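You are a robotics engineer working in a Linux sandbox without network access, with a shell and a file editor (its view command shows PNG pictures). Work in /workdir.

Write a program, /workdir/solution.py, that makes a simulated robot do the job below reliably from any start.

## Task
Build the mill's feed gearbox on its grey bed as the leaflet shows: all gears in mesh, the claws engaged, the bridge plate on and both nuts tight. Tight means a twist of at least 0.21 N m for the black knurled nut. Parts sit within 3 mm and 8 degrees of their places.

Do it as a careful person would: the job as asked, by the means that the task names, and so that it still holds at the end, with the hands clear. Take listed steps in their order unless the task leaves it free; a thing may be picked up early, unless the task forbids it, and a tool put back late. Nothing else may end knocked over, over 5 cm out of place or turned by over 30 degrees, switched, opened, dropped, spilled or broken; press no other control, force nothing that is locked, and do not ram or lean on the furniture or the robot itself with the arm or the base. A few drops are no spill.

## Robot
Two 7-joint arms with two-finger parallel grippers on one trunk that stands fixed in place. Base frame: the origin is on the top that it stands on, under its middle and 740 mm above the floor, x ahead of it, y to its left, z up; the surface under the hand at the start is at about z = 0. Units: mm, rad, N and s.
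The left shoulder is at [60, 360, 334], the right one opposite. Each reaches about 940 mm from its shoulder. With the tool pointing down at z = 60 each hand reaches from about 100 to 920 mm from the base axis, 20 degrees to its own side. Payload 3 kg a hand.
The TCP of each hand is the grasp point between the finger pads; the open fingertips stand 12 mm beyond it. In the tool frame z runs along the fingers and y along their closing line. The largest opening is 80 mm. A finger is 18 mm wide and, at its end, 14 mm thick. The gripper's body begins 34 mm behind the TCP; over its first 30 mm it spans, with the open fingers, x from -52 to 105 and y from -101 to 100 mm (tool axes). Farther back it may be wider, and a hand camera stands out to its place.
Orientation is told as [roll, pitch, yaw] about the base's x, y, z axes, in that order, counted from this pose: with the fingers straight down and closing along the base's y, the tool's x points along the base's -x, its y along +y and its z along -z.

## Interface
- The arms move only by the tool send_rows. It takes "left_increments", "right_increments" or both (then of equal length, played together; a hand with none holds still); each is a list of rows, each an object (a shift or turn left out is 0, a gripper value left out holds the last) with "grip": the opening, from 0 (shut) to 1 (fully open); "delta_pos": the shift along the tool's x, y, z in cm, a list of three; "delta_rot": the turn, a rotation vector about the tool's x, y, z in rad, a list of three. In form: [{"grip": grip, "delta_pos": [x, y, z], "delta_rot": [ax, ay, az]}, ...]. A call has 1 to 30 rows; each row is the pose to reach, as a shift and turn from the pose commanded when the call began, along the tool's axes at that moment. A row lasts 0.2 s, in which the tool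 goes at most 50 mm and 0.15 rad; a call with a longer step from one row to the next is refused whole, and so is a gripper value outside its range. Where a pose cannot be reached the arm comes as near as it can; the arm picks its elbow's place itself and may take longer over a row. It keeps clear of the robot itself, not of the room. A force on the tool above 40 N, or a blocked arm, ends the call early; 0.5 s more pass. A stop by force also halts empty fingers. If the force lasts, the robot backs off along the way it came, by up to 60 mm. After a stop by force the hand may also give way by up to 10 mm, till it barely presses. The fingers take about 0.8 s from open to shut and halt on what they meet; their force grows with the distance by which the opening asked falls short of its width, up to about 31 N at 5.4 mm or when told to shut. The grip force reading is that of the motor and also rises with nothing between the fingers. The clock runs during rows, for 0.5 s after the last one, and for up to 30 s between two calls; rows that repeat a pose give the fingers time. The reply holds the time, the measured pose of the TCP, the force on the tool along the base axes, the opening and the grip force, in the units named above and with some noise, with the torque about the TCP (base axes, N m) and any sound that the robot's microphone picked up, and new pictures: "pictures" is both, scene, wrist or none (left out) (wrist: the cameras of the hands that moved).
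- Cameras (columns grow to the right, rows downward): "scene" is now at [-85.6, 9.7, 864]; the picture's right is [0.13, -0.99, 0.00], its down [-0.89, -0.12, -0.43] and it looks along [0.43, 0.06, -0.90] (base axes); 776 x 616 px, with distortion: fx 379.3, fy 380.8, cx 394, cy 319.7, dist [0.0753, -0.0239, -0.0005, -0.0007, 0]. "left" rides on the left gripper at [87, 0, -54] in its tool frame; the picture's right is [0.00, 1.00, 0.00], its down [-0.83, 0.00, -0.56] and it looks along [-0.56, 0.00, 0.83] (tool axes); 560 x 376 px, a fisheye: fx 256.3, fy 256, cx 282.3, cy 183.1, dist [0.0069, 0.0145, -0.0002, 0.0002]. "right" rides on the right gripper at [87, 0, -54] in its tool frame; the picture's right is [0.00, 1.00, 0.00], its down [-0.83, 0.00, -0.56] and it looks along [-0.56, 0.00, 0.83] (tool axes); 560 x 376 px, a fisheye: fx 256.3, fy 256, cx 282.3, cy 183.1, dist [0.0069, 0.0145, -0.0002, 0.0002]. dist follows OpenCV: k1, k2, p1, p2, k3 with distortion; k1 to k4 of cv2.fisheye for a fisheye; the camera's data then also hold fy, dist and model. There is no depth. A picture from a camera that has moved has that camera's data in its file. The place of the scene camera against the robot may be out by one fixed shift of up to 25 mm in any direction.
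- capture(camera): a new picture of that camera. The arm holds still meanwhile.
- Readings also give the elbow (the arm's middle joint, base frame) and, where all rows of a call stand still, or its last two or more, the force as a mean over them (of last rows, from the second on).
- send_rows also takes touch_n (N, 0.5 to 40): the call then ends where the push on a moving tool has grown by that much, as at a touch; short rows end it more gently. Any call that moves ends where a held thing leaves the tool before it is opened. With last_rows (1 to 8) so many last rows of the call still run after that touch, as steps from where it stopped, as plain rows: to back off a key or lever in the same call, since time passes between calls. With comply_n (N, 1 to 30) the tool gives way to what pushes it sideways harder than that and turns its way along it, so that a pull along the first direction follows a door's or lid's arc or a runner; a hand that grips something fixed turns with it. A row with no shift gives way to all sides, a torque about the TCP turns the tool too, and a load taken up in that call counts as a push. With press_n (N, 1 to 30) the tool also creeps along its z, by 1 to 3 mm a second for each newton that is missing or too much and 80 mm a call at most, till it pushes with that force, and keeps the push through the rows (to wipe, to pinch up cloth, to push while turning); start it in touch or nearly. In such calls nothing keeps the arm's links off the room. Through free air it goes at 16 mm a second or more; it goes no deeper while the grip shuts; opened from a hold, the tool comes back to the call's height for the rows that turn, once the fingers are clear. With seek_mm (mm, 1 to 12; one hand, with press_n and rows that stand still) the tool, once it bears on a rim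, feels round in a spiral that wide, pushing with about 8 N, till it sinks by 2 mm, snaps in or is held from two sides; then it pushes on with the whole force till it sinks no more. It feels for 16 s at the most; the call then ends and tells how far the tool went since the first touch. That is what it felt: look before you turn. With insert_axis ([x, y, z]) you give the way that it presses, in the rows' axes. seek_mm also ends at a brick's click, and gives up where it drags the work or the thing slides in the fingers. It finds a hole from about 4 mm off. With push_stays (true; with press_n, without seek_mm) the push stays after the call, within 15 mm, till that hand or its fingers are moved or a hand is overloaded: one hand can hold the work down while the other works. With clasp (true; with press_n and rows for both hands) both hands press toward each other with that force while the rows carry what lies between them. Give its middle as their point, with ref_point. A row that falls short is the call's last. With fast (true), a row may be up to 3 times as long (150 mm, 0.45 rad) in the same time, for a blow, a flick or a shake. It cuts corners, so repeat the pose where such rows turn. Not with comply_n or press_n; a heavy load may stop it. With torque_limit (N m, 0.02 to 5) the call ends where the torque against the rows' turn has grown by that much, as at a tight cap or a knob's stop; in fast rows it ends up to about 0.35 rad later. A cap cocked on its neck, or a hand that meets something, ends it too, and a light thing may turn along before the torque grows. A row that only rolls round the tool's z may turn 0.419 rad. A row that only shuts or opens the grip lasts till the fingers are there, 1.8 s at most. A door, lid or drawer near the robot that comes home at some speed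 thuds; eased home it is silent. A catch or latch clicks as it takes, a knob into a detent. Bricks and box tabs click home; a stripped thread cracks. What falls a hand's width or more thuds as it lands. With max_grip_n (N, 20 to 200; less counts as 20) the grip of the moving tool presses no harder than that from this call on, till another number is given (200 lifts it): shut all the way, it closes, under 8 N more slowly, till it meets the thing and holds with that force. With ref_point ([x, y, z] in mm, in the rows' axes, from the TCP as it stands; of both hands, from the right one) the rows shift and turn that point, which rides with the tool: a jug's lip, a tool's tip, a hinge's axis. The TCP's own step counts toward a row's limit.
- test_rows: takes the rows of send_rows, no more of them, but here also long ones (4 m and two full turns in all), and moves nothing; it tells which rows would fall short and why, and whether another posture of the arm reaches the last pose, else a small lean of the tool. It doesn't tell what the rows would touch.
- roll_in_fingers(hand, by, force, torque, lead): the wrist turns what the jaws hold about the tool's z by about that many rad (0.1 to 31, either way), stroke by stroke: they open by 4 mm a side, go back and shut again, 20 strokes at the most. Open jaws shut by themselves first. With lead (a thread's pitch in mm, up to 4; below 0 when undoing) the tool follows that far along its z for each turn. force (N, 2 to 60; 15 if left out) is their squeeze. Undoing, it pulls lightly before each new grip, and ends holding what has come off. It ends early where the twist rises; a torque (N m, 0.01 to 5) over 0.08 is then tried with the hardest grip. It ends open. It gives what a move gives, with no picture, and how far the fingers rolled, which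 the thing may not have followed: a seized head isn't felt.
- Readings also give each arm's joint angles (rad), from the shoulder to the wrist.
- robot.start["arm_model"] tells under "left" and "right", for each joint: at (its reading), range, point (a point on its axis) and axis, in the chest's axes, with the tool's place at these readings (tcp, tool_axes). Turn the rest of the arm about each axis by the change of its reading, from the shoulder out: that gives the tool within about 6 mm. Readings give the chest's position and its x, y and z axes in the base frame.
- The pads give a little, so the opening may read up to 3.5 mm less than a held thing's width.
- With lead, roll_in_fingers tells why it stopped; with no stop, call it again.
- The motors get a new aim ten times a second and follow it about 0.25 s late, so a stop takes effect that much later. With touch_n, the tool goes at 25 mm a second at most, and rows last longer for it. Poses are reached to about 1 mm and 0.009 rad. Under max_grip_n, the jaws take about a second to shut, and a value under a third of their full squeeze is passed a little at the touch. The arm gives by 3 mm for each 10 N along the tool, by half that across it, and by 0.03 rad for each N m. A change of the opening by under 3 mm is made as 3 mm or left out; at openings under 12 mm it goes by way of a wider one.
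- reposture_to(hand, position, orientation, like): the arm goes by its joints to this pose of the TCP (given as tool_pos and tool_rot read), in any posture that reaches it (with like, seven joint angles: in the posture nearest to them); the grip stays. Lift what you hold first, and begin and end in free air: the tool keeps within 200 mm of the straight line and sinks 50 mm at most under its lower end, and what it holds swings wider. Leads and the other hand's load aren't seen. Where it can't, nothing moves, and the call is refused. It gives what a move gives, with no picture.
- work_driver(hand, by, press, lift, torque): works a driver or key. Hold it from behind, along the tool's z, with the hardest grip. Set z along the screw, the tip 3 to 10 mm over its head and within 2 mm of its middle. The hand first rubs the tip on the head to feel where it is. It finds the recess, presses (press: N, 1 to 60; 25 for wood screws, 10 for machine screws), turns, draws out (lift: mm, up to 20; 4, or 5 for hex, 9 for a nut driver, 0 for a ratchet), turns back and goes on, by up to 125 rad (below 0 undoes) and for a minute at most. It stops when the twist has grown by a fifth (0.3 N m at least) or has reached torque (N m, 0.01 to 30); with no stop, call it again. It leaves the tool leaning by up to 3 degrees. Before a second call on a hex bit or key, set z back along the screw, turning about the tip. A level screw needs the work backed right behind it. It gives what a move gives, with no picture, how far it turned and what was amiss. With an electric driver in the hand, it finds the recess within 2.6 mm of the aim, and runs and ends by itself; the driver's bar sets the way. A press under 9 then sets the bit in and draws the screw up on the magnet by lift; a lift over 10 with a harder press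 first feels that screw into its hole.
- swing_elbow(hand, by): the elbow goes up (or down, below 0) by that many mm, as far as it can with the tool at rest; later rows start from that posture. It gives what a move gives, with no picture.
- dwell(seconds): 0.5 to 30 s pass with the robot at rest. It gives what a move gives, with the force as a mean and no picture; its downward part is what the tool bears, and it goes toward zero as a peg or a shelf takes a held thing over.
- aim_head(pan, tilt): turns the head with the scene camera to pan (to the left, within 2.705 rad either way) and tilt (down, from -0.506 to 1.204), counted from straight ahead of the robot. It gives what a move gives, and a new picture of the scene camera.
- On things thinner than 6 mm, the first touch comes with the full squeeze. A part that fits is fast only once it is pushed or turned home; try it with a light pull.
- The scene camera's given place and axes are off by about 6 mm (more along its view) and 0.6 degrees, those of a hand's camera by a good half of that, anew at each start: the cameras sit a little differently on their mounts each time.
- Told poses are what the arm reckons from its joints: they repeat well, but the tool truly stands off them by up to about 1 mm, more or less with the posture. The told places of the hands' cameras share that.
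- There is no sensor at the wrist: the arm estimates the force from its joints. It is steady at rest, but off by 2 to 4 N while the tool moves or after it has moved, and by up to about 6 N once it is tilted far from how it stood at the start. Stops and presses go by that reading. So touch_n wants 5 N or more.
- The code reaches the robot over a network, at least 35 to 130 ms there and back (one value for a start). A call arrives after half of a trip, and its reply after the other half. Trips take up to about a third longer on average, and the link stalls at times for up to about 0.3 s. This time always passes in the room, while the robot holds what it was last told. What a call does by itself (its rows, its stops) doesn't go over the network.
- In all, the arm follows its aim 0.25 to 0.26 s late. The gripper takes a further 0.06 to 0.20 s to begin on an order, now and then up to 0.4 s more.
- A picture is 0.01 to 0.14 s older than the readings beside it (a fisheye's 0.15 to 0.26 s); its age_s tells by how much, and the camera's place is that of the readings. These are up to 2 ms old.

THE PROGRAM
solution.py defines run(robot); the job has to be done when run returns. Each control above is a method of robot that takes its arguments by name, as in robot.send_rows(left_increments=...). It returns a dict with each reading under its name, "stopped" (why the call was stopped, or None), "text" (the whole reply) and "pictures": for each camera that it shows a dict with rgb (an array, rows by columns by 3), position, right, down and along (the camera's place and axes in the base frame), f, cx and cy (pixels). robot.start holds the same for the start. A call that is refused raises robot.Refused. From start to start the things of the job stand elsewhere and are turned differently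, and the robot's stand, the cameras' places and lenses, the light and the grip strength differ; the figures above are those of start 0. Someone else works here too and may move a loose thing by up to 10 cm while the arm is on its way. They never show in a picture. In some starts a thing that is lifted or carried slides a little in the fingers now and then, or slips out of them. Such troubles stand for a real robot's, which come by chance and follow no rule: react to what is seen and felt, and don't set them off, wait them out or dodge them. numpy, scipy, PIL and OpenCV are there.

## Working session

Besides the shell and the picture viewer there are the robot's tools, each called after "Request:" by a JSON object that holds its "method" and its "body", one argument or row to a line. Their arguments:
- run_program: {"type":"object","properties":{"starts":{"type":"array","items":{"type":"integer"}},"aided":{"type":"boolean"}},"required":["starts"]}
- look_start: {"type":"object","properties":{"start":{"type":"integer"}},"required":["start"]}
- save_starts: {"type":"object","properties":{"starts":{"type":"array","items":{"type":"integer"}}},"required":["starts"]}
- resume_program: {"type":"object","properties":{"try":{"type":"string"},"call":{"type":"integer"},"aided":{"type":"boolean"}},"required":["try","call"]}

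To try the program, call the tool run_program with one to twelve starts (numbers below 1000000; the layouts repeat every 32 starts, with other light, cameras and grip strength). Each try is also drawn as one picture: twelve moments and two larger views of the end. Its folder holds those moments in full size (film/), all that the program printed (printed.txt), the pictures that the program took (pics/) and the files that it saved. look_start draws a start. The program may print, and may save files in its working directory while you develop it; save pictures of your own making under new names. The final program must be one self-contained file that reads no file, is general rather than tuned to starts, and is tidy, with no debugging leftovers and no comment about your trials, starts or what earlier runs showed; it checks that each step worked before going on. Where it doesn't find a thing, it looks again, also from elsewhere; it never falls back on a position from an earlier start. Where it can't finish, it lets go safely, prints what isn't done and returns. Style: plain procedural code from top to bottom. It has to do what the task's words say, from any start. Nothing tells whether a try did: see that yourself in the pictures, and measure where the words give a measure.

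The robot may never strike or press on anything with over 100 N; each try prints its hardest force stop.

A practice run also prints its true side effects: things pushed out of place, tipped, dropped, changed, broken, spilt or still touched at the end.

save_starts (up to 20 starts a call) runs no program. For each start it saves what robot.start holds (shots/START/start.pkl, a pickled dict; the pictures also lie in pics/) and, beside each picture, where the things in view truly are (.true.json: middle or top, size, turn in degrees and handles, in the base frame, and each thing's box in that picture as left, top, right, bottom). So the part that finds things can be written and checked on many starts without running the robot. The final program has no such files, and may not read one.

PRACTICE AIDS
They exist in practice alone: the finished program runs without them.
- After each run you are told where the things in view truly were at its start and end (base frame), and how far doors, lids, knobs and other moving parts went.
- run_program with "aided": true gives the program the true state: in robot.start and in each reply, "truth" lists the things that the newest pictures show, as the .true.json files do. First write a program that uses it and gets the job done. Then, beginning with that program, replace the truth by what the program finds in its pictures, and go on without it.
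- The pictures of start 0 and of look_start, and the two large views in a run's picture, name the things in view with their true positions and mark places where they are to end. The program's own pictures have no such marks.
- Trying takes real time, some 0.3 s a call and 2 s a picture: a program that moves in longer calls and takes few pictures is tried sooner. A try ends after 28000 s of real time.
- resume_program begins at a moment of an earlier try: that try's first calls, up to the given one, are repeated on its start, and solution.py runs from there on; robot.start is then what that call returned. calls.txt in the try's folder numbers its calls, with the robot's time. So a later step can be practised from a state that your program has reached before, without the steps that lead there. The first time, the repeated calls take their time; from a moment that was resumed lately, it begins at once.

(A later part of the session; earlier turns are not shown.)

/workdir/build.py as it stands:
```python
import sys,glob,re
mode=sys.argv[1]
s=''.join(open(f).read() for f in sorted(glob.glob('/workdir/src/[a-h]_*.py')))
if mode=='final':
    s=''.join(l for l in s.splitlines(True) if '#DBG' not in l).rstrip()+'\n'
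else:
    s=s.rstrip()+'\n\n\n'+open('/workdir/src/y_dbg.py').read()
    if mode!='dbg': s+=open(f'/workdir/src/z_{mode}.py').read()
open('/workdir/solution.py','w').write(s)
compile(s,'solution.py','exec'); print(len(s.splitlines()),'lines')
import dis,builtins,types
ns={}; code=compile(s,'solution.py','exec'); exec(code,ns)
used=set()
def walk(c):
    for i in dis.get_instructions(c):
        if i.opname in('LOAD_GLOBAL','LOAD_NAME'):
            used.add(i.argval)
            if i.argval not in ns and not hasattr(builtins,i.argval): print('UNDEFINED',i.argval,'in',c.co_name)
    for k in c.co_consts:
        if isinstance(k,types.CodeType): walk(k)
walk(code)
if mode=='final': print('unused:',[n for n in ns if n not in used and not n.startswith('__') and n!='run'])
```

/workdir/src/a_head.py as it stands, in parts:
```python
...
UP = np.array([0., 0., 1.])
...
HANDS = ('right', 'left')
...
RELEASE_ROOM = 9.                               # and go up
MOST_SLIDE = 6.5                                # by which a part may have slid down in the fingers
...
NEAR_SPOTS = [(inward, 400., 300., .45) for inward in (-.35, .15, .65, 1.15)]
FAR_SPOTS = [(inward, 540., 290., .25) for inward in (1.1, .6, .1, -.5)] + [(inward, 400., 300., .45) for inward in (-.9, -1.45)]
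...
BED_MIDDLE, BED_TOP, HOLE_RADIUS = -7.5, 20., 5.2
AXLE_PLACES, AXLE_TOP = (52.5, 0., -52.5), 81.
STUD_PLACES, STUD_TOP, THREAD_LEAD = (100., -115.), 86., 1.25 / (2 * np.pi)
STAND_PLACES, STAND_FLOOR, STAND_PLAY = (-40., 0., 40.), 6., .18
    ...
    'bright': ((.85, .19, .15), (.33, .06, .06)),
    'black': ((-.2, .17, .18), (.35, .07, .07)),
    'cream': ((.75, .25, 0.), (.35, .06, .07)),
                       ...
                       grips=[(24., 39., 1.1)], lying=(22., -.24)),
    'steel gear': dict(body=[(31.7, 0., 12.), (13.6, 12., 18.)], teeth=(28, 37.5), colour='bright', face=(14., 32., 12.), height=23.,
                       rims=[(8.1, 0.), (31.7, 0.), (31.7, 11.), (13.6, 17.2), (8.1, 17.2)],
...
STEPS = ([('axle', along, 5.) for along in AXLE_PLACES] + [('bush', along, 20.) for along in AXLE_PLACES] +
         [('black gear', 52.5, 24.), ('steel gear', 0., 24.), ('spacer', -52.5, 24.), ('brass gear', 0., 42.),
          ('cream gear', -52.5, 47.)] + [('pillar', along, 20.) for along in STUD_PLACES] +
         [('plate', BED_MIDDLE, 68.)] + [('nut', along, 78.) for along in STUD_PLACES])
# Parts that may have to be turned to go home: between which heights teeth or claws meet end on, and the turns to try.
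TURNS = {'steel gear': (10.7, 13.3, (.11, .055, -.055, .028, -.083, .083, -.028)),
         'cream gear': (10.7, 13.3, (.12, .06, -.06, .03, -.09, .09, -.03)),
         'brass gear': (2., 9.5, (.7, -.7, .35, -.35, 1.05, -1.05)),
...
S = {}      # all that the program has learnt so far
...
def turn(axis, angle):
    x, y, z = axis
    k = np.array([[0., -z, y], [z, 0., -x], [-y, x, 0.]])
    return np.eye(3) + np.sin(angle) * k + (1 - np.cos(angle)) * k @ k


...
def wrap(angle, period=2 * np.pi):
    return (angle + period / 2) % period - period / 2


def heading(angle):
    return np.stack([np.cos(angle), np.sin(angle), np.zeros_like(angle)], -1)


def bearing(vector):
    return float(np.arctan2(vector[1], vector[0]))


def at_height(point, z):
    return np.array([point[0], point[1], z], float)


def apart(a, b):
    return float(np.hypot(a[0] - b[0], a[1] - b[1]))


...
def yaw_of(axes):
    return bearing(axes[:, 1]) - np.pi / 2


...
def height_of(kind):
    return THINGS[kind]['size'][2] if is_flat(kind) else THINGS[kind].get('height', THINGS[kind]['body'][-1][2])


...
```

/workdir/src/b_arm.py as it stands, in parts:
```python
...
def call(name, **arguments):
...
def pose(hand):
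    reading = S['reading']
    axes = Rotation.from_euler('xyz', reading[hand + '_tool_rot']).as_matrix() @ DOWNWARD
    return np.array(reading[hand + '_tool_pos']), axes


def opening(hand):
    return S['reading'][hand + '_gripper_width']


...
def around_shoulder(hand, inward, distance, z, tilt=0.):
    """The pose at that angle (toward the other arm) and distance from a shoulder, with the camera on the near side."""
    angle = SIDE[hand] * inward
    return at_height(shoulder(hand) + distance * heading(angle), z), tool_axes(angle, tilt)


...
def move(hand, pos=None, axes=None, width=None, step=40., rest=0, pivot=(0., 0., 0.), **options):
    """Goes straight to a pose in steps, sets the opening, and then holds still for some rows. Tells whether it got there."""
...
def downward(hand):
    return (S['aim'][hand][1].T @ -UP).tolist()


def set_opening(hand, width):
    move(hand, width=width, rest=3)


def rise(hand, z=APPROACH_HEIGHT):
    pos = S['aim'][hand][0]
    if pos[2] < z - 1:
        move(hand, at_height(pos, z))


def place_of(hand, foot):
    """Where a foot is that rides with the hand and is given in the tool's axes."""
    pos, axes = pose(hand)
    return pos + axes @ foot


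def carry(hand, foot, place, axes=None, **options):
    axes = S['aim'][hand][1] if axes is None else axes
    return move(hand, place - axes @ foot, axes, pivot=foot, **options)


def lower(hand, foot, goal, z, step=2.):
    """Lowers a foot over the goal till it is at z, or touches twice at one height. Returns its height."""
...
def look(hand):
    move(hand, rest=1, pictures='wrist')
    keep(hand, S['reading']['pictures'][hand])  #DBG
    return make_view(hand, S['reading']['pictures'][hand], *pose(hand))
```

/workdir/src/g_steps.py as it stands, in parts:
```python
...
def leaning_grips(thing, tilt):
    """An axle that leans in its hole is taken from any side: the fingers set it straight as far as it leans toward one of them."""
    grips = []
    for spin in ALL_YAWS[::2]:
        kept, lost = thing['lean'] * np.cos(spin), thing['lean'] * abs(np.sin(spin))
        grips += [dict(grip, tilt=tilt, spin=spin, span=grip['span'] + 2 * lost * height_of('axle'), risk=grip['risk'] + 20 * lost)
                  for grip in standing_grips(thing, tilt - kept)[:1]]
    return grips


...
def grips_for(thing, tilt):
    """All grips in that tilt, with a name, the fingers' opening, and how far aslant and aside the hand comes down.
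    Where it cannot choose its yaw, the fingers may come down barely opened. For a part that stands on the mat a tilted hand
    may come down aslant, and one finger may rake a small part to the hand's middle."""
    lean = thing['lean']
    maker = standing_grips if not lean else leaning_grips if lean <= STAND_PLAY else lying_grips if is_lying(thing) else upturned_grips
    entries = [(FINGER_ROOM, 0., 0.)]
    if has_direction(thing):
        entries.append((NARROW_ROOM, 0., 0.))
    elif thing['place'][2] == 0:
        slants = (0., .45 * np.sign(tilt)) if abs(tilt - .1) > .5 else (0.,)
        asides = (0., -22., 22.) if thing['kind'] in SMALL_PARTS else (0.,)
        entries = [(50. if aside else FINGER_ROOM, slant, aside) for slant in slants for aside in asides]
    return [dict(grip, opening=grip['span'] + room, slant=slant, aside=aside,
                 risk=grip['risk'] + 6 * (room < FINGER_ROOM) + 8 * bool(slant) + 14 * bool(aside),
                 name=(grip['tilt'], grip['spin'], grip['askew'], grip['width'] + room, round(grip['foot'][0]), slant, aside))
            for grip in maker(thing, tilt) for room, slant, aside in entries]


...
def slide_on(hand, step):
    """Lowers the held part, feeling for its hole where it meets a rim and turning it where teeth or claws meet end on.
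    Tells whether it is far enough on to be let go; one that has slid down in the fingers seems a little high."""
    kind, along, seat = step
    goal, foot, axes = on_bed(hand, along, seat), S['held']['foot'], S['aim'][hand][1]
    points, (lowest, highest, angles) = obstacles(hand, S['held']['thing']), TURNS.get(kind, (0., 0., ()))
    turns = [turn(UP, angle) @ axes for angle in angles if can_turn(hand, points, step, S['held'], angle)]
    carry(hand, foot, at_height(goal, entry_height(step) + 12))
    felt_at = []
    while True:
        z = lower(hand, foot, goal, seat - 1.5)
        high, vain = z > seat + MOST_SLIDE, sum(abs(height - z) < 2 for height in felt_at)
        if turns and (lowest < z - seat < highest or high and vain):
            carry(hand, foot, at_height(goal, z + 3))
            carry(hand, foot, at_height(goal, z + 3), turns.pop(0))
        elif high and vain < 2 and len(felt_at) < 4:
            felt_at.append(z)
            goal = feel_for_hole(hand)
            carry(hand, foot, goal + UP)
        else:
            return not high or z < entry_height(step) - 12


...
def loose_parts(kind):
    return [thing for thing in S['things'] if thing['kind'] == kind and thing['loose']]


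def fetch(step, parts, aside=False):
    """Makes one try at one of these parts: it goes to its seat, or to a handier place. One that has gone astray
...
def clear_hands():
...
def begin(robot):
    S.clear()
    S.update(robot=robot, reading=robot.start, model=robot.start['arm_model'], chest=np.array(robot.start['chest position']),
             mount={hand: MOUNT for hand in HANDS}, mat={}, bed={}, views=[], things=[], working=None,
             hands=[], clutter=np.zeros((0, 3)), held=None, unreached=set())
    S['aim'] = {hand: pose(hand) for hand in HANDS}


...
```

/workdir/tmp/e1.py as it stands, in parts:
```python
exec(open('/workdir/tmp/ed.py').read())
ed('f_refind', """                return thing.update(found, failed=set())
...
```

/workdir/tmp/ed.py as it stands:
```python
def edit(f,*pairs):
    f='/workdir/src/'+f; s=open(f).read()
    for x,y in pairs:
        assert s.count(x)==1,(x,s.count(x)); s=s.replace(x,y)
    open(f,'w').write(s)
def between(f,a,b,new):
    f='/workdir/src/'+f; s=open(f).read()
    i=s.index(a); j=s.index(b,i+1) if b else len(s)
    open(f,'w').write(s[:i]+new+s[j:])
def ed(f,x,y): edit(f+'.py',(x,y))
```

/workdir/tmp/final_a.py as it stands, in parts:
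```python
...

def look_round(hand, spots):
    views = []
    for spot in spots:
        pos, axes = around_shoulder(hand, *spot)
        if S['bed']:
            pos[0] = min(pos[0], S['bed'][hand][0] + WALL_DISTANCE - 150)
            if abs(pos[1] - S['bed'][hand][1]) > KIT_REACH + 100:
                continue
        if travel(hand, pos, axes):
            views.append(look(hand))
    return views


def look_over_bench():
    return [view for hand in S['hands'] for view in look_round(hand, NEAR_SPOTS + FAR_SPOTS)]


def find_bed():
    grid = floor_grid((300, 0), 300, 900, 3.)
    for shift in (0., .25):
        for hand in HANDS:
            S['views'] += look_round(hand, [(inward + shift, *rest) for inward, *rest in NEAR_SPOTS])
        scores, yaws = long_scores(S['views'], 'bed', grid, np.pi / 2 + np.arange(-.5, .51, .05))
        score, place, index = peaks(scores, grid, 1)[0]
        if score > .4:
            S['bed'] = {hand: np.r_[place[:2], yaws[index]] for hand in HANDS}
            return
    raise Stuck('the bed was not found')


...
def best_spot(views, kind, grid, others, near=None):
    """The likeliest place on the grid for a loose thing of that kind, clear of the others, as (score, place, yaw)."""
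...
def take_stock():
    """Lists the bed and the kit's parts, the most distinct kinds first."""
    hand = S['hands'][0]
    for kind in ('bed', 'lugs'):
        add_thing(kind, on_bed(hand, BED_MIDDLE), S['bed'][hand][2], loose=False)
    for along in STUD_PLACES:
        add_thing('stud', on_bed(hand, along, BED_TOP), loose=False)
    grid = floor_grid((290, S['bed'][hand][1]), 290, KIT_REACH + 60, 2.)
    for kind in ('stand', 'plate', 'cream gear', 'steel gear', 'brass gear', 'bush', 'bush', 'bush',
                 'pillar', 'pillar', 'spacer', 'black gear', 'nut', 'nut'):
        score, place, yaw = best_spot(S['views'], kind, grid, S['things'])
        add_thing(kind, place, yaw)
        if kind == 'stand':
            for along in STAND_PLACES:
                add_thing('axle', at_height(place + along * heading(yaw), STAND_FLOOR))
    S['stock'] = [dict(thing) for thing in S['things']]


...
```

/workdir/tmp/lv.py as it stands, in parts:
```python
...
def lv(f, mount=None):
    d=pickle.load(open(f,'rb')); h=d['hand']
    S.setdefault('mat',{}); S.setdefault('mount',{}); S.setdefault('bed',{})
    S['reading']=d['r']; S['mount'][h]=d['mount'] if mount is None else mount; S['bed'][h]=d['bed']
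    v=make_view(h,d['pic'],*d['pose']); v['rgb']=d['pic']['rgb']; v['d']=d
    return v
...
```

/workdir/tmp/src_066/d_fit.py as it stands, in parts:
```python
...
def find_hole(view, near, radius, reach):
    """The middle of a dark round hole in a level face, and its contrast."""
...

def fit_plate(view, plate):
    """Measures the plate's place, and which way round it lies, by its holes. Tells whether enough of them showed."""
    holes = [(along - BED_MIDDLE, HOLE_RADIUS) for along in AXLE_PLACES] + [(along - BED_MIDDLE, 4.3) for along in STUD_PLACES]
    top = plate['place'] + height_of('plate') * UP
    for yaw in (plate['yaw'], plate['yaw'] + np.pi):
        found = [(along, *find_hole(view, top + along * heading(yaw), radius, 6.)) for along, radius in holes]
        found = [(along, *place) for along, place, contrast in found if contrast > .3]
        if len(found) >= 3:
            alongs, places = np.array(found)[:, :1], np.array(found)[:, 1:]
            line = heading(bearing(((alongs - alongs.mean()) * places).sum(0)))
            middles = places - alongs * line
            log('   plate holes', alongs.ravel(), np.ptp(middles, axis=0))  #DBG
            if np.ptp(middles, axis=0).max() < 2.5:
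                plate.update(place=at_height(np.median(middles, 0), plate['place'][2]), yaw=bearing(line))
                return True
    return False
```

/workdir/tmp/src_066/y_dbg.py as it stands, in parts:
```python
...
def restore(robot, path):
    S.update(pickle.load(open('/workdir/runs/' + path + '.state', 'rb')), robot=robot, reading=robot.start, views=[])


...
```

View /workdir/tmp/m.png

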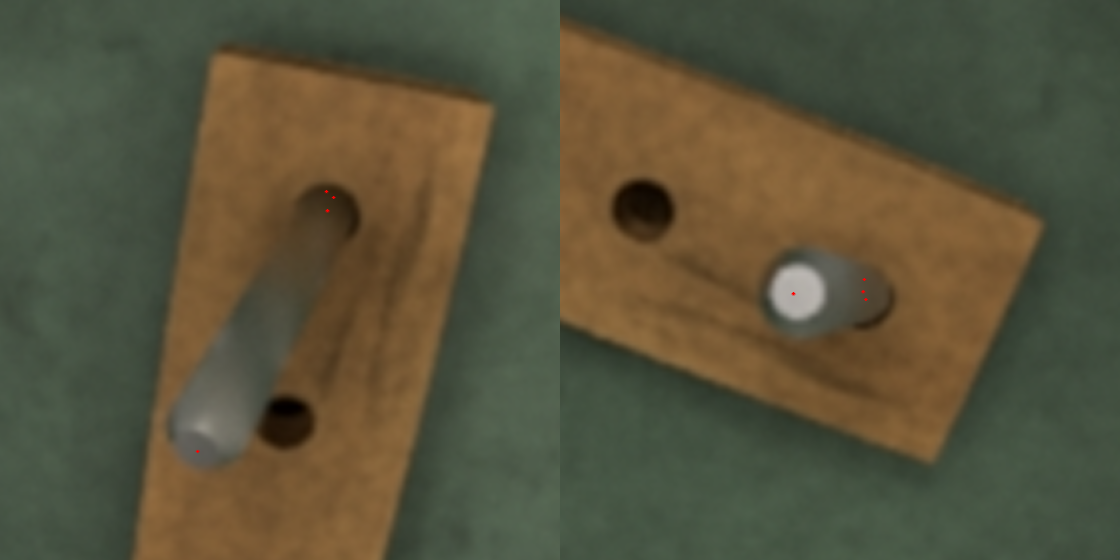

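```bash
cd /workdir; cat > tmp/e2.py <<'EOF'
exec(open('/workdir/tmp/ed.py').read())
ed('a_head', """    'black': ((-.2""", """    'steel': ((.65, .19, .15), (.45, .06, .06)),
    'black': ((-.2""")
ed('a_head', "teeth=(28, 37.5), colour='bright'", "teeth=(28, 37.5), colour='steel'")
ed('g_steps', "leaning_grips if lean <= STAND_PLAY else", "leaning_grips if lean < .45 else")
ed('g_steps', '"""An axle that leans in its hole is taken', '"""An axle that leans a little, as in its hole, is taken')
between('d_fit.py', "def fit_plate(view, plate):", None, '''def fit_plate(view, plate):
    """Measures the plate's place by its holes. Tells whether enough of them showed. The axles' holes look the same
    from both ends, so it takes a stud's hole too to know which way round the plate lies."""
    holes = [(along, HOLE_RADIUS) for along in AXLE_PLACES] + [(along, 4.3) for along in STUD_PLACES]
    for shift, yaw in [(shift, plate['yaw'] + way) for shift in (0., -11., 11.) for way in (0., np.pi)]:
        top = plate['place'] + height_of('plate') * UP + (shift - BED_MIDDLE) * heading(yaw)
        found = [(along, *find_hole(view, top + along * heading(yaw), radius, 6.)) for along, radius in holes]
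        found = np.array([(along, *place) for along, place, contrast in found if contrast > .3])
        if len(found) >= 3 and found[-1, 0] in STUD_PLACES:
            alongs, places = found[:, :1] - BED_MIDDLE, found[:, 1:]
            line = heading(bearing(((alongs - alongs.mean()) * places).sum(0)))
            middles = places - alongs * line
            log('   plate holes', alongs.ravel(), np.ptp(middles, axis=0), shift)  #DBG
            if np.ptp(middles, axis=0).max() < 2.5:
                plate.update(place=at_height(np.median(middles, 0), plate['place'][2]), yaw=bearing(line))
                return True
    return False


''')
ed('e_survey', """def look_over_bench():
    return [view for hand in S['hands'] for view in look_round(hand, NEAR_SPOTS + FAR_SPOTS)]
""", """def look_over_bench(shift=0.):
    return [view for hand in S['hands'] for view in look_round(hand, NEAR_SPOTS + FAR_SPOTS, shift)]
""")
ed('e_survey', """def look_round(hand, spots):
    views = []
    for spot in spots:
        pos, axes = around_shoulder(hand, *spot)
""", """def look_round(hand, spots, shift=0.):
    views = []
    for inward, *rest in spots:
        pos, axes = around_shoulder(hand, inward + shift, *rest)
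""")
ed('e_survey', "look_round(hand, [(inward + shift, *rest) for inward, *rest in NEAR_SPOTS])", "look_round(hand, NEAR_SPOTS, shift)")
ed('e_survey', '''the most distinct kinds first."""''', '''the most distinct kinds first. For one that hardly shows it looks again from elsewhere."""''')
ed('e_survey', """        score, place, yaw = best_spot(S['views'], kind, grid, S['things'])
        add_thing""", """        if best_spot(S['views'], kind, grid, S['things'])[0] < .22:
            log('LOOK AGAIN', kind)  #DBG
            S['views'] += look_over_bench(.25)
        score, place, yaw = best_spot(S['views'], kind, grid, S['things'])
        add_thing""")
EOF
python3 tmp/e2.py; cat > src/z_s.py <<'EOF'


def run(robot):
    begin(robot)
    h = 'right'
    def tell(name):
        r = S['reading']
        print(name, r['t'], pose(h)[0], '%.3f' % yaw_of(pose(h)[1]), r[h + '_wrist_force'], r[h + '_torque'], r[h + '_gripper_width'], r['stopped'])
    tell('start')
    move(h, rest=4, press_n=9, seek_mm=4, insert_axis=downward(h)); tell('seek')
    print(S['reading']['text'][:900])
    call('dwell', seconds=1.); tell('dwell')
    move(h, pose(h)[0] + UP); tell('up')
    call('dwell', seconds=1.); tell('dwell')
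EOF
python3 build.py s
cat > tmp/a13.py <<'EOF'
exec(open('/workdir/tmp/lv.py').read())
log=lambda *a:None
import re
for f in sorted(glob.glob('/workdir/runs/06[0167]_start*/v*_low_plate.pkl')):
    v=lv(f); p=dict(v['d']['info']); old=dict(p)
    ok=fit_plate(v,p)
    T=[t for t in v['d']['truth'] or [] if t['name']=='bridge plate']
    e=(apart(p['place'],T[0]['centre']),np.degrees(wrap(p['yaw']-np.radians(T[0]['yaw'])))) if T else None
    if not ok or apart(p['place'],old['place'])>5 or (e and (e[0]>1.5 or 2<abs(e[1])<178)): print(f[14:],ok,p['place']-old['place'],'%.2f'%wrap(p['yaw']-old['yaw']),e)
print('done')
EOF
python3 tmp/a13.py
```

```text
1993 lines
061_start197/v033_low_plate.pkl False [0. 0. 0.] 0.00 (62.01878354116516, np.float64(179.59979028126597))
066_start207/v066_low_plate.pkl True [ 6.1  -0.68  0.  ] -3.14 (0.5941957548535087, np.float64(-179.79334371145939))
067_start218/v066_low_plate.pkl False [0. 0. 0.] 0.00 None
067_start218/v068_low_plate.pkl True [ -2.88 -15.     0.  ] -3.14 None
067_start218/v070_low_plate.pkl True [ 0.1 15.5  0. ] -3.14 None
067_start218/v072_low_plate.pkl True [-0.16 14.6   0.  ] -3.14 None
067_start218/v074_low_plate.pkl True [ 0.23 15.2   0.  ] 3.14 None
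067_start218/v076_low_plate.pkl True [-0.16 14.4   0.  ] -3.14 None
067_start218/v078_low_plate.pkl True [-0.09 15.1   0.  ] 3.14 None
067_start218/v080_low_plate.pkl True [ 0.11 14.4   0.  ] -3.14 None
067_start218/v082_low_plate.pkl True [ 0.29 15.3   0.  ] -3.14 None
067_start218/v084_low_plate.pkl True [ 0.09 14.85  0.  ] 3.14 None
067_start218/v086_low_plate.pkl True [ 0.4 15.2  0. ] 3.14 None
067_start218/v088_low_plate.pkl True [-0.01 14.25  0.  ] -3.14 None
067_start222/v074_low_plate.pkl True [ 3.95 10.71  0.  ] -0.03 None
067_start224/v062_low_plate.pkl False [0. 0. 0.] 0.00 None
done
```

Request:
{"method": "resume_program", "body": {
  "try": "runs/067_start222",
  "call": 667
}}

```text
start 222: the program ran to its end; ended at 907 s after 4 calls; force stops 3, the hardest at 112 N; side effects: fg last is still touched; picture: runs/068_start222/film.png
truly, at the start (base frame, mm): steel axle middle [254.0, 228.0, 44.0], turned -89.0 degrees; flanged bush middle [314.0, 249.0, 24.0], turned 131.0 degrees; steel axle middle [255.0, 188.0, 44.0], turned -89.0 degrees; flanged bush middle [323.0, -107.0, 24.0], turned -91.0 degrees; steel axle middle [256.0, 148.0, 44.0], turned -89.0 degrees; flanged bush middle [189.0, -125.0, 24.0], turned -66.0 degrees; black gear middle [127.0, -29.0, 21.0], turned 59.0 degrees; steel gear middle [456.0, -274.0, 12.0], turned 175.0 degrees; brass gear middle [363.0, -398.0, 12.0], turned -173.0 degrees; short spacer middle [64.0, -201.0, 12.0], turned 87.0 degrees; cream gear middle [532.0, -384.0, 9.0], turned 93.0 degrees; blue pillar middle [239.0, 73.0, 24.0], turned -2.0 degrees; blue pillar middle [394.0, 253.0, 24.0], turned 53.0 degrees; bridge plate middle [433.0, -15.0, 5.0], turned -118.0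 degrees; black knurled nut middle [327.0, 101.0, 9.0], turned -68.0 degrees; black knurled nut middle [293.0, -452.0, 9.0], turned -27.0 degrees
truly, at the end (base frame, mm): steel axle middle [268.0, -145.0, 43.0], turned -79.0 degrees; flanged bush middle [267.0, -92.0, 44.0], turned 47.0 degrees; steel axle middle [267.0, -92.0, 43.0], turned -123.0 degrees; flanged bush middle [268.0, -145.0, 44.0], turned -68.0 degrees; steel axle middle [267.0, -40.0, 43.0], turned -101.0 degrees; flanged bush middle [267.0, -40.0, 44.0], turned -155.0 degrees; black gear middle [267.0, -39.0, 45.0], turned 31.0 degrees; steel gear middle [267.0, -92.0, 36.0], turned 30.0 degrees; brass gear middle [268.0, -92.0, 54.0], turned 169.0 degrees; cream gear middle [268.0, -144.0, 56.0], turned 112.0 degrees; blue pillar middle [239.0, 73.0, 24.0], turned -2.0 degrees; blue pillar middle [394.0, 253.0, 24.0], turned 53.0 degrees; bridge plate middle [438.0, -2.0, 5.0], turned -119.0 degrees; black knurled nut middle [327.0, 101.0, 9.0], turned -68.0 degrees; black knurled nut middle [293.0, -452.0, 9.0], turned -27.0 degrees; axle stand middle [255.0, 187.0, 10.0], turned -89.0 degrees
start 898.6 [ 267.  -145.1   79.7] 1.313 [0.6, -0.4, 1.3] [-0.14, -0.05, 0.02] 26.9 stopped in row 4 (right hand): the force on the tool changed by as much as was asked; the commanded pose now lies on the row's line, as far along as the tool got
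seek 903.9 [ 267.1 -144.8   70.4] 1.311 [-0.3, 1.1, -0.3] [-0.06, -0.28, 0.02] 26.9 stopped in row 5 (right hand): the force on the tool passed its limit at 112 N (the readings are from after the stop); the commanded pose is now the measured one
t: 903.9
left_tool_pos: [144.8, 852.4, 380.3]
left_tool_rot: [-0.002, -0.003, 1.4]
left_wrist_force: [0.9, 0.8, -0.8]
left_mean force: [-0.02, 0.43, -0.14]
left_torque: [0.28, 0.01, -0.04]
left_gripper_width: 29.1
left_grasp_force: 0.0
left_joint angles: [-1.335, -0.178, -0.063, 2.147, -0.01, 1.171, 0.007]
left_elbow: [60.8, 385.0, 660.0]
right_tool_pos: [267.1, -144.8, 70.4]
right_tool_rot: [-0.027, 0.007, 1.311]
right_wrist_force: [-0.3, 1.1, -0.3]
right_mean force: [0.03, -0.9, 7.24]
right_torque: [-0.06, -0.28, 0.02]
right_gripper_width: 26.9
right_grasp_force: 28.7
right_joint angles: [0.168, 0.012, 0.569, 3.016, -0.293, 0.112, -0.283]
right_elbow: [125.0, -304.0, 649.0]
right joints allow a turn about the tool's z of: [2.443, -3.316]
the right tool went since the first touch: [-0.1, 0.2, -9.2]
chest position: [0.1, -0.2, 334.0]
chest axes: [[1.0, 0.0, 0.0], [0.0, 1.0, 0.0], [0.0, 0
dwell 904.6 [ 268.3 -143.7   69.5] 1.317 [-1.6, 1.1, 0.6] [-0.14, -0.42, 0.17] 26.9 stopped (right hand): the force on the tool passed its limit at 107 N (the readings are from after the stop); the commanded pose is now the measured one
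up 905.3 [ 268.6 -144.    69.3] 1.312 [-1.8, 0.0, 4.0] [-0.01, 0.07, 0.06] 26.9 stopped in row 1 (right hand): the force on the tool passed its limit at 47 N (the readings are from after the stop); the commanded pose is now the measured one
dwell 906.9 [ 268.6 -144.    69.3] 1.314 [-4.2, 0.2, 7.2] [0.12, 0.02, 0.11] 26.9 None
```

```bash
cd /workdir; cat > src/z_s.py <<'EOF'


def run(robot):
    begin(robot)
    h = 'right'
    def tell(name):
        r = S['reading']
        print(name, r['t'], pose(h)[0], np.array(r[h + '_tool_rot']) * 100, r[h + '_wrist_force'], r[h + '_torque'], r[h + '_gripper_width'], (r['stopped'] or '')[:90])
    tell('start')
    foot = np.array([0., 0., 25.4])
    goal, axes = place_of(h, foot), S['aim'][h][1]
    for angle in (.04, -.04, .08):
        z = place_of(h, foot)[2]
        carry(h, foot, at_height(goal, z + 2)); tell('up')
        carry(h, foot, at_height(goal, z + 2), turn(UP, angle) @ axes); tell('turn %.2f' % angle)
        z = lower(h, foot, goal, 45.5); tell('lower %.1f' % z)
        if z < 49: break
    call('dwell', seconds=1.); tell('dwell')
EOF
python3 build.py s
```

```text
1997 lines
```

Request:
{"method": "resume_program", "body": {
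  "try": "runs/067_start222",
  "call": 667
}}

```text
start 222: the program ran to its end; ended at 915 s after 16 calls; force stops 0; side effects: fg last is still touched; picture: runs/069_start222/film.png
truly, at the start (base frame, mm): steel axle middle [254.0, 228.0, 44.0], turned -89.0 degrees; flanged bush middle [314.0, 249.0, 24.0], turned 131.0 degrees; steel axle middle [255.0, 188.0, 44.0], turned -89.0 degrees; flanged bush middle [323.0, -107.0, 24.0], turned -91.0 degrees; steel axle middle [256.0, 148.0, 44.0], turned -89.0 degrees; flanged bush middle [189.0, -125.0, 24.0], turned -66.0 degrees; black gear middle [127.0, -29.0, 21.0], turned 59.0 degrees; steel gear middle [456.0, -274.0, 12.0], turned 175.0 degrees; brass gear middle [363.0, -398.0, 12.0], turned -173.0 degrees; short spacer middle [64.0, -201.0, 12.0], turned 87.0 degrees; cream gear middle [532.0, -384.0, 9.0], turned 93.0 degrees; blue pillar middle [239.0, 73.0, 24.0], turned -2.0 degrees; blue pillar middle [394.0, 253.0, 24.0], turned 53.0 degrees; bridge plate middle [433.0, -15.0, 5.0], turned -118.0 degrees; black knurled nut middle [327.0, 101.0, 9.0], turned -68.0 degrees; black knurled nut middle [293.0, -452.0, 9.0], turned -27.0 degrees
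truly, at the end (base frame, mm): steel axle middle [267.0, -145.0, 43.0], turned -79.0 degrees; flanged bush middle [267.0, -92.0, 44.0], turned 46.0 degrees; steel axle middle [267.0, -92.0, 43.0], turned -124.0 degrees; flanged bush middle [267.0, -145.0, 44.0], turned -67.0 degrees; steel axle middle [267.0, -40.0, 43.0], turned -101.0 degrees; flanged bush middle [267.0, -40.0, 44.0], turned -155.0 degrees; black gear middle [267.0, -39.0, 45.0], turned 31.0 degrees; steel gear middle [267.0, -92.0, 36.0], turned 29.0 degrees; brass gear middle [267.0, -92.0, 54.0], turned 162.0 degrees; cream gear middle [267.0, -145.0, 56.0], turned 115.0 degrees; blue pillar middle [239.0, 73.0, 24.0], turned -2.0 degrees; blue pillar middle [394.0, 253.0, 24.0], turned 53.0 degrees; bridge plate middle [438.0, -2.0, 5.0], turned -119.0 degrees; black knurled nut middle [327.0, 101.0, 9.0], turned -68.0 degrees; black knurled nut middle [293.0, -452.0, 9.0], turned -27.0 degrees; axle stand middle [255.0, 187.0, 10.0], turned -89.0 degrees
start 898.6 [ 267.  -145.1   79.7] [  0.    0.  131.3] [0.6, -0.4, 1.3] [-0.14, -0.05, 0.02] 26.9 stopped in row 4 (right hand): the force on the tool changed by as much as was asked; the 
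up 899.3 [ 266.4 -145.3   81.6] [  0.    0.2 131.3] [1.1, 0.1, -0.8] [0.02, -0.09, 0.1] 26.9 
turn 0.04 900.1 [ 266.5 -145.4   81.5] [  0.    0.2 134.5] [0.9, 0.9, -0.6] [-0.19, -0.1, 0.14] 26.9 
lower 53.6 903.3 [ 266.3 -144.9   79. ] [  0.    0.2 134.4] [0.5, -1.0, 0.0] [-0.04, -0.09, 0.2] 26.9 stopped in row 4 (right hand): the force on the tool changed by as much as was asked; the 
up 904.0 [ 267.6 -145.3   81.1] [  0.    0.2 134.4] [1.0, 0.6, -0.4] [-0.12, -0.05, 0.19] 26.9 
turn -0.04 904.8 [ 267.4 -145.3   81.1] [  0.    0.2 128.3] [-0.1, 0.4, -0.6] [-0.17, -0.13, 0.16] 26.9 
lower 54.1 908.1 [ 267.4 -144.9   79.5] [  0.    0.  127.4] [0.6, 0.7, -0.3] [0.0, -0.13, 0.23] 26.9 stopped in row 4 (right hand): the force on the tool changed by as much as was asked; the 
up 908.8 [ 265.9 -144.6   81.3] [  0.2   0.2 127.6] [0.8, -0.1, -0.5] [-0.12, -0.08, 0.09] 26.9 
turn 0.08 909.6 [ 266.1 -144.7   81.3] [  0.    0.1 139.6] [2.0, 0.5, -0.5] [-0.15, 0.05, -0.07] 26.9 
lower 46.6 913.3 [ 266.8 -145.3   72. ] [  0.    0.1 139.4] [0.0, -0.5, 3.8] [0.0, 0.09, 0.08] 26.9 
dwell 914.8 [ 266.8 -145.7   71.8] [  0.    0.1 139.4] [0.0, 0.5, 5.8] [-0.04, -0.05, 0.01] 26.9
```

View /workdir/runs/068_start222/film.png

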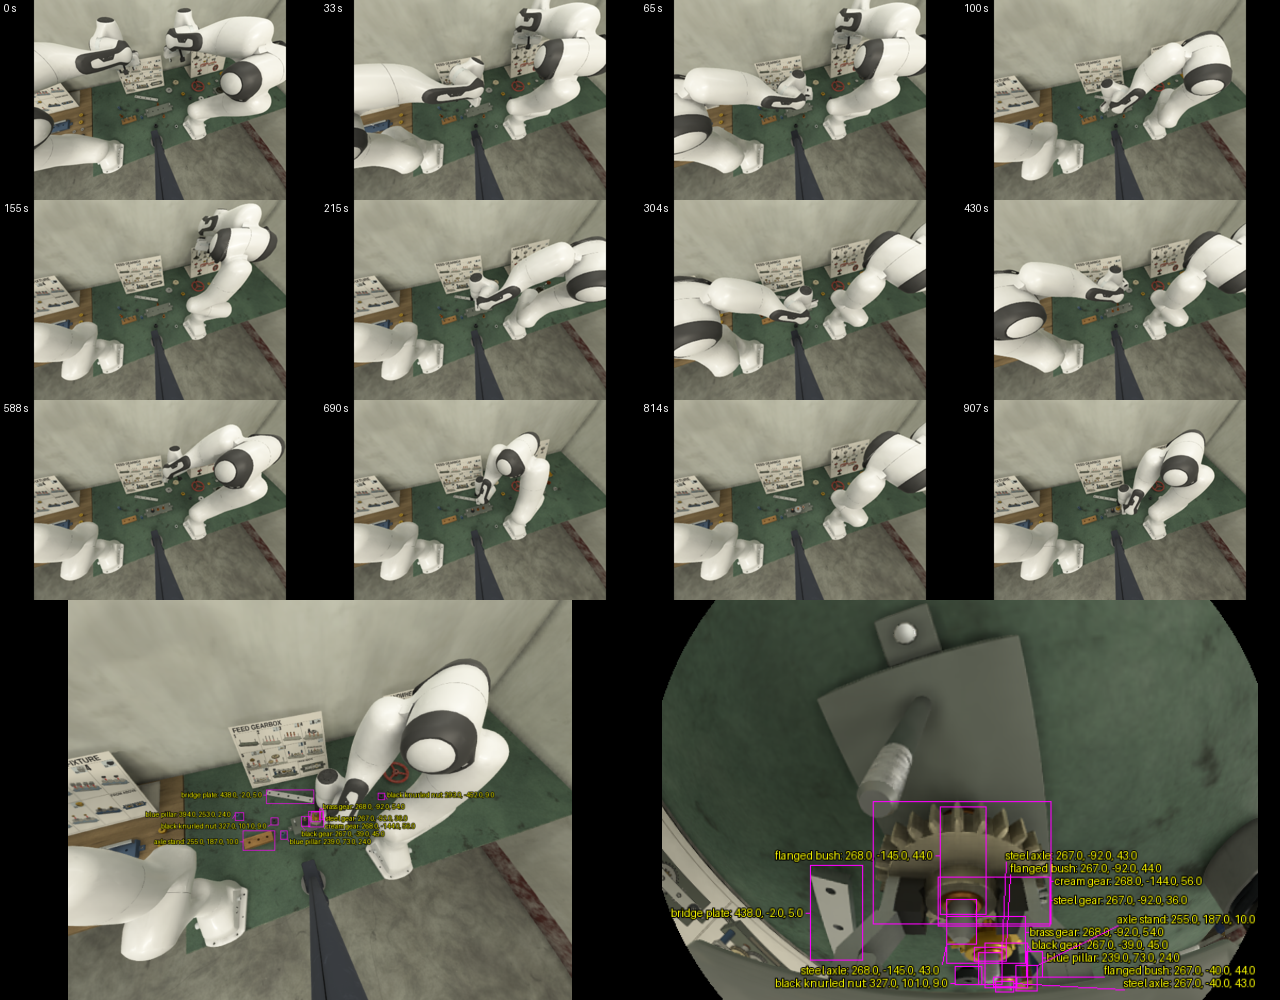

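```bash
cd /workdir; cat > src/z_s.py <<'EOF'


def run(robot):
    begin(robot)
    h = min(HANDS, key=lambda h: pose(h)[0][2])
    def tell(name):
        r = S['reading']
        print(name, r['t'], pose(h)[0], np.array(r[h + '_tool_rot']) * 100, r[h + '_wrist_force'], r[h + '_torque'], r[h + '_gripper_width'], (r['stopped'] or '')[:90])
    tell('start')
    set_opening(h, opening(h) + RELEASE_ROOM); tell('open')
    rise(h); look(h)
EOF
python3 build.py s; for r in 217 225 226 218 221 223 227; do grep -B2 SEEK runs/067_start$r/log.txt | grep -v STOP | head -6 | cut -c1-70 | tr '\n' '|'; echo $r;  for t in $(grep SEEK runs/067_start$r/log.txt | head -2| sed 's/.*\] \([0-9.]*\) .*/\1/'); do grep -B1 " $t s" runs/067_start$r/calls.txt | head -1; done; done
```

```text
1990 lines
   down [ 0.15  0.64 32.5 ] stopped in row 4 ( [-0.8, -0.2, -2.8]|   SEEK [268.3 -41.8  24. ] 634.2 stopped in row 5 (left hand): it san|217
445 630.4 s send_rows
   down [ 0.06  0.1  33.4 ] stopped in row 4 ( [1.1, -0.9, -1.1]|   SEEK [266.36 -42.2   23.9 ] 615.4 stopped in row 5 (right hand): it|--|   down [ 0.22 -0.01 49.3 ] stopped in row 5 ( [-1.0, 0.7, -0.3]|   SEEK [265.39 -42.47  40.6 ] 773.3 stopped in row 5 (left hand): it |--|225
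421 609.5 s send_rows
525 768.1 s send_rows
   down [-0.07  0.66 31.  ] stopped in row 4 ( [-0.4, -2.9, -2.5]|   SEEK [267.38   6.99  24.  ] 693.1 stopped in row 5 (left hand): it |226
455 685.2 s send_rows
   down [ 0.22 -0.45 32.4 ] stopped in row 4 ( [-0.6, -1.6, -2.3]|   SEEK [267.57 158.46  23.7 ] 834.0 stopped in row 5 (right hand): it|--|   grip right width 29.9 [-0.14  0.49  0.4 ]|   down [ 0.14 -0.54 85.9 ] stopped in row 5 ( [-0.7, 1.9, -1.3]|   SEEK [263.58 160.09  84.38] 1266.2 None|218
497 824.7 s send_rows
800 1258.2 s send_rows
   down [ 0.27 -0.29 54.9 ] stopped in row 3 ( [0.4, -4.0, 1.5]|   SEEK [266.43 -94.67  47.7 ] 814.0 stopped in row 5 (right hand): it|221
571 808.8 s send_rows
   down [-0.26 -0.18 53.7 ] stopped in row 5 ( [0.2, -1.2, 0.8]|   SEEK [267.96 104.03  47.  ] 906.2 stopped in row 5 (right hand): it|--|   down [ 0.39 -0.13 84.5 ] stopped in row 4 ( [-1.1, 0.3, 1.4]|   SEEK [267.27 257.9   19.8 ] 959.6 stopped in row 5 (right hand): it|223
590 901.4 s send_rows
630 953.8 s send_rows
   down [ 0.01  0.14 54.9 ] stopped in row 4 ( [-1.9, -0.1, 1.5]|   SEEK [267.28 -94.24  46.6 ] 798.3 stopped in row 5 (left hand): it |227
538 792.0 s send_rows
```

Request:
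{"method": "resume_program", "body": {
  "try": "runs/067_start222",
  "call": 667
}}

```text
start 222: the program ran to its end; ended at 902 s after 3 calls; force stops 0; side effects: none; picture: runs/070_start222/film.png
truly, at the start (base frame, mm): steel axle middle [254.0, 228.0, 44.0], turned -89.0 degrees; flanged bush middle [314.0, 249.0, 24.0], turned 131.0 degrees; steel axle middle [255.0, 188.0, 44.0], turned -89.0 degrees; flanged bush middle [323.0, -107.0, 24.0], turned -91.0 degrees; steel axle middle [256.0, 148.0, 44.0], turned -89.0 degrees; flanged bush middle [189.0, -125.0, 24.0], turned -66.0 degrees; black gear middle [127.0, -29.0, 21.0], turned 59.0 degrees; steel gear middle [456.0, -274.0, 12.0], turned 175.0 degrees; brass gear middle [363.0, -398.0, 12.0], turned -173.0 degrees; short spacer middle [64.0, -201.0, 12.0], turned 87.0 degrees; cream gear middle [532.0, -384.0, 9.0], turned 93.0 degrees; blue pillar middle [239.0, 73.0, 24.0], turned -2.0 degrees; blue pillar middle [394.0, 253.0, 24.0], turned 53.0 degrees; bridge plate middle [433.0, -15.0, 5.0], turned -118.0 degrees; black knurled nut middle [327.0, 101.0, 9.0], turned -68.0 degrees; black knurled nut middle [293.0, -452.0, 9.0], turned -27.0 degrees
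truly, at the end (base frame, mm): steel axle middle [267.0, -145.0, 43.0], turned -79.0 degrees; flanged bush middle [267.0, -92.0, 44.0], turned 46.0 degrees; steel axle middle [267.0, -92.0, 43.0], turned -124.0 degrees; flanged bush middle [267.0, -145.0, 44.0], turned -65.0 degrees; steel axle middle [267.0, -40.0, 43.0], turned -101.0 degrees; flanged bush middle [267.0, -40.0, 44.0], turned -155.0 degrees; black gear middle [267.0, -39.0, 45.0], turned 31.0 degrees; steel gear middle [267.0, -92.0, 36.0], turned 29.0 degrees; brass gear middle [267.0, -92.0, 54.0], turned 162.0 degrees; cream gear middle [267.0, -145.0, 64.0], turned 110.0 degrees; blue pillar middle [239.0, 73.0, 24.0], turned -2.0 degrees; blue pillar middle [394.0, 253.0, 24.0], turned 53.0 degrees; bridge plate middle [438.0, -2.0, 5.0], turned -119.0 degrees; black knurled nut middle [327.0, 101.0, 9.0], turned -68.0 degrees; axle stand middle [255.0, 187.0, 10.0], turned -89.0 degrees; locating pin middle [257.0, 840.0, 26.0], turned -90.0 degrees
start 898.6 [ 267.  -145.1   79.7] [  0.    0.  131.3] [0.6, -0.4, 1.3] [-0.14, -0.05, 0.02] 26.9 stopped in row 4 (right hand): the force on the tool changed by as much as was asked; the 
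open 900.1 [ 266.2 -145.    79.8] [  0.    0.  131.3] [1.6, 0.2, 0.1] [0.01, -0.1, 0.07] 35.8
```

```bash
cd /workdir; cat > tmp/e3.py <<'EOF'
exec(open('/workdir/tmp/ed.py').read())
ed('a_head', "'steel gear': (10.7, 13.3,", "'steel gear': (MOST_SLIDE, 13.3,")
ed('a_head', "'cream gear': (10.7, 13.3,", "'cream gear': (MOST_SLIDE, 13.3,")
ed('g_steps', """            carry(hand, foot, at_height(goal, z + 3))
            carry(hand, foot, at_height(goal, z + 3), turns.pop(0))
""", """            clear = at_height(goal, max(z + 3, seat + highest + 1))
            carry(hand, foot, clear)
            carry(hand, foot, clear, turns.pop(0))
""")
EOF
python3 tmp/e3.py
cat > src/z_r.py <<'EOF'


def run(robot):
    begin(robot)
    aim, t = S['aim'], robot.start['t']
    path, first, count = TABLE[round(t)]
    restore(robot, path)
    S['aim'] = aim
    for step in STEPS[first:first + count]:
        print(step, any(fetch(step, loose_parts(step[0])) for _ in range(40)))
    clear_hands()
EOF
for x in 216:2 217:7 226:7 227:10; do r=${x%:*}; k=${x#*:}; t=$(grep "SAVE step$k " runs/067_start$r/log.txt | awk '{print $4}'); echo $r $k $t $(grep " $t s" runs/067_start$r/calls.txt); done
```

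```text
216 2 232.9 176 232.9 s send_rows
217 7 597.5 421 597.5 s send_rows
226 7 563.4 379 563.4 s send_rows
227 10 749.6 511 749.6 s send_rows
```

```bash
cd /workdir; cat >> src/z_r.py <<'EOF'


TABLE = {233: ('067_start216/step2', 2, 1), 598: ('067_start217/step7', 7, 1), 597: ('067_start217/step7', 7, 1), 563: ('067_start226/step7', 7, 1), 750: ('067_start227/step10', 10, 1)}
EOF
python3 build.py r
```

```text
1994 lines
```

Request:
{"method": "resume_program", "body": {
  "try": "runs/067_start216",
  "call": 176
}}

```text
start 216: the program ran to its end; ended at 353 s after 75 calls; force stops 0; side effects: none; picture: runs/071_start216/film.png
truly, at the start (base frame, mm): steel axle middle [168.0, 249.0, 44.0], turned -106.0 degrees; flanged bush middle [178.0, -32.0, 24.0], turned 17.0 degrees; steel axle middle [157.0, 211.0, 44.0], turned -106.0 degrees; flanged bush middle [479.0, -44.0, 24.0], turned 46.0 degrees; steel axle middle [146.0, 173.0, 44.0], turned -106.0 degrees; flanged bush middle [271.0, 178.0, 24.0], turned 49.0 degrees; black gear middle [313.0, -338.0, 21.0], turned 87.0 degrees; steel gear middle [47.0, -201.0, 12.0], turned -67.0 degrees; brass gear middle [228.0, -269.0, 12.0], turned 68.0 degrees; short spacer middle [336.0, -142.0, 12.0], turned 111.0 degrees; cream gear middle [434.0, -237.0, 9.0], turned -169.0 degrees; blue pillar middle [152.0, 17.0, 24.0], turned -109.0 degrees; blue pillar middle [537.0, 249.0, 24.0], turned 25.0 degrees; bridge plate middle [399.0, 1.0, 5.0], turned -83.0 degrees; black knurled nut middle [260.0, 385.0, 9.0], turned 20.0 degrees; black knurled nut middle [425.0, 217.0, 9.0], turned -5.0 degrees
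truly, at the end (base frame, mm): steel axle middle [267.0, -95.0, 43.0], turned 11.0 degrees; flanged bush middle [178.0, -32.0, 24.0], turned 17.0 degrees; steel axle middle [267.0, -42.0, 43.0], turned -109.0 degrees; flanged bush middle [479.0, -44.0, 24.0], turned 46.0 degrees; steel axle middle [267.0, 10.0, 43.0], turned -92.0 degrees; flanged bush middle [271.0, 178.0, 24.0], turned 49.0 degrees; black gear middle [313.0, -338.0, 21.0], turned 87.0 degrees; steel gear middle [47.0, -201.0, 12.0], turned -67.0 degrees; brass gear middle [228.0, -269.0, 12.0], turned 68.0 degrees; short spacer middle [336.0, -142.0, 12.0], turned 111.0 degrees; cream gear middle [434.0, -237.0, 9.0], turned -169.0 degrees; blue pillar middle [152.0, 17.0, 24.0], turned -109.0 degrees; blue pillar middle [537.0, 249.0, 24.0], turned 25.0 degrees; bridge plate middle [399.0, 1.0, 5.0], turned -83.0 degrees; black knurled nut middle [260.0, 385.0, 9.0], turned 20.0 degrees; black knurled nut middle [425.0, 217.0, 9.0], turned -5.0 degrees
('axle', -52.5, 5.0) True
```

Request:
{"method": "resume_program", "body": {
  "try": "runs/067_start217",
  "call": 421
}}

```text
start 217: the program crashed; ended at 596 s after 0 calls; force stops 0; side effects: none; picture: runs/072_start217/film.png
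truly, at the start (base frame, mm): steel axle middle [247.0, 237.0, 44.0], turned -96.0 degrees; flanged bush middle [169.0, 276.0, 24.0], turned 126.0 degrees; steel axle middle [243.0, 197.0, 44.0], turned -96.0 degrees; flanged bush middle [136.0, 59.0, 24.0], turned 11.0 degrees; steel axle middle [238.0, 157.0, 44.0], turned -96.0 degrees; flanged bush middle [505.0, 237.0, 24.0], turned -145.0 degrees; black gear middle [336.0, -366.0, 21.0], turned 93.0 degrees; steel gear middle [63.0, -108.0, 12.0], turned -7.0 degrees; brass gear middle [376.0, -153.0, 12.0], turned 106.0 degrees; short spacer middle [453.0, -353.0, 12.0], turned 19.0 degrees; cream gear middle [423.0, -273.0, 9.0], turned -148.0 degrees; blue pillar middle [227.0, 90.0, 24.0], turned 56.0 degrees; blue pillar middle [458.0, -50.0, 24.0], turned -45.0 degrees; bridge plate middle [349.0, 41.0, 5.0], turned -74.0 degrees; black knurled nut middle [466.0, -106.0, 9.0], turned -52.0 degrees; black knurled nut middle [307.0, -232.0, 9.0], turned 107.0 degrees
truly, at the end (base frame, mm): steel axle middle [267.0, -95.0, 43.0], turned -157.0 degrees; flanged bush middle [267.0, -95.0, 44.0], turned 170.0 degrees; steel axle middle [267.0, -43.0, 43.0], turned -98.0 degrees; steel axle middle [267.0, 10.0, 43.0], turned -111.0 degrees; flanged bush middle [267.0, -43.0, 44.0], turned 124.0 degrees; black gear middle [267.0, 9.0, 45.0], turned 92.0 degrees; steel gear middle [63.0, -108.0, 12.0], turned -7.0 degrees; brass gear middle [376.0, -153.0, 12.0], turned 106.0 degrees; short spacer middle [453.0, -353.0, 12.0], turned 19.0 degrees; cream gear middle [423.0, -273.0, 9.0], turned -148.0 degrees; blue pillar middle [227.0, 90.0, 24.0], turned 56.0 degrees; blue pillar middle [458.0, -50.0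, 24.0], turned -45.0 degrees; bridge plate middle [401.0, 137.0, 5.0], turned 90.0 degrees; black knurled nut middle [466.0, -106.0, 9.0], turned -52.0 degrees; black knurled nut middle [307.0, -232.0, 9.0], turned 107.0 degrees; axle stand middle [242.0, 196.0, 10.0], turned -96.0 degrees
Traceback (most recent call last):
  File "solution.py", line 1986, in run
    path, first, count = TABLE[round(t)]
                         ~~~~~^^^^^^^^^^
KeyError: 596
```

```bash
cd /workdir; for d in runs/071_* runs/072_*; do echo $d; grep -v "refused\|   try" $d/log.txt | cut -c1-190; done
```

```text
runs/071_start216
('axle', -52.5, 5.0) right (-0.35, 0.0, 0.0, 24.0, 22, 0.0, 0.0) [168.7 248.6   6. ] lean 0.00 cost 4.5 True t 232.9
   fit axle [167.3 248.3   6. ] moved [-1.4 -0.3  0. ] 0.00 score 0.47 truth -1.0
   grip right width 9.3 [-0.1  -0.4   0.34]
   STOP send_rows stopped in row 3 (right hand): the held thing left the tool; the commanded pose is now the measured one [array([166.9, 248.2, 164.6]), array([145.3, 852.6, 380. ])]
DROPPED axle [166.86 248.52  98.9 ] 250.6 stopped in row 3 (right hand): the held thing left the tool; the commanded pose is now the measured one
   CANDIDATE axle [166.86 248.52   0.  ] 0.17 [146.66 220.52  25.  ] lean 1.57 yaw 4.09 truly []
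   CANDIDATE axle [166.86 248.52   0.  ] 0.34 [162.43 248.06  43.39] lean 0.18 yaw 2.88 truly []
   CANDIDATE axle [166.86 248.52   0.  ] 0.94 [155.48 240.86  46.63] lean 0.45 yaw -2.58 truly []
('axle', -52.5, 5.0) right (-0.35, np.float64(2.0943951023931953), 0.0, 24.0, 8, 0.0, 0.0) [169.45 249.57  12.38] lean 0.45 cost 11.4 True t 277.3
   fit axle [170.3  249.62  12.38] moved [ 0.85  0.06 -0.  ] -0.08 score 0.43 truth -1.0
   grip right width 9.0 [-0.54 -0.22  0.08]
   down [ 0.51  0.4  15.43] stopped in row 5 ( [1.1, 0.4, -3.6]
   SEEK [269.05 -93.91   8.33] 330.0 None
   down [-0.1   0.28  8.33] stopped in row 4 ( [-0.1, 2.3, 0.8]
   felt [ 0.11 -0.19  5.3 ] stopped in row 3 ( [-0.2, 1.7, 0.9]
   FELT axle tilt 0.0 0.3 likely 3.3
runs/072_start217
grep: runs/072_start217/log.txt: No such file or directory
```

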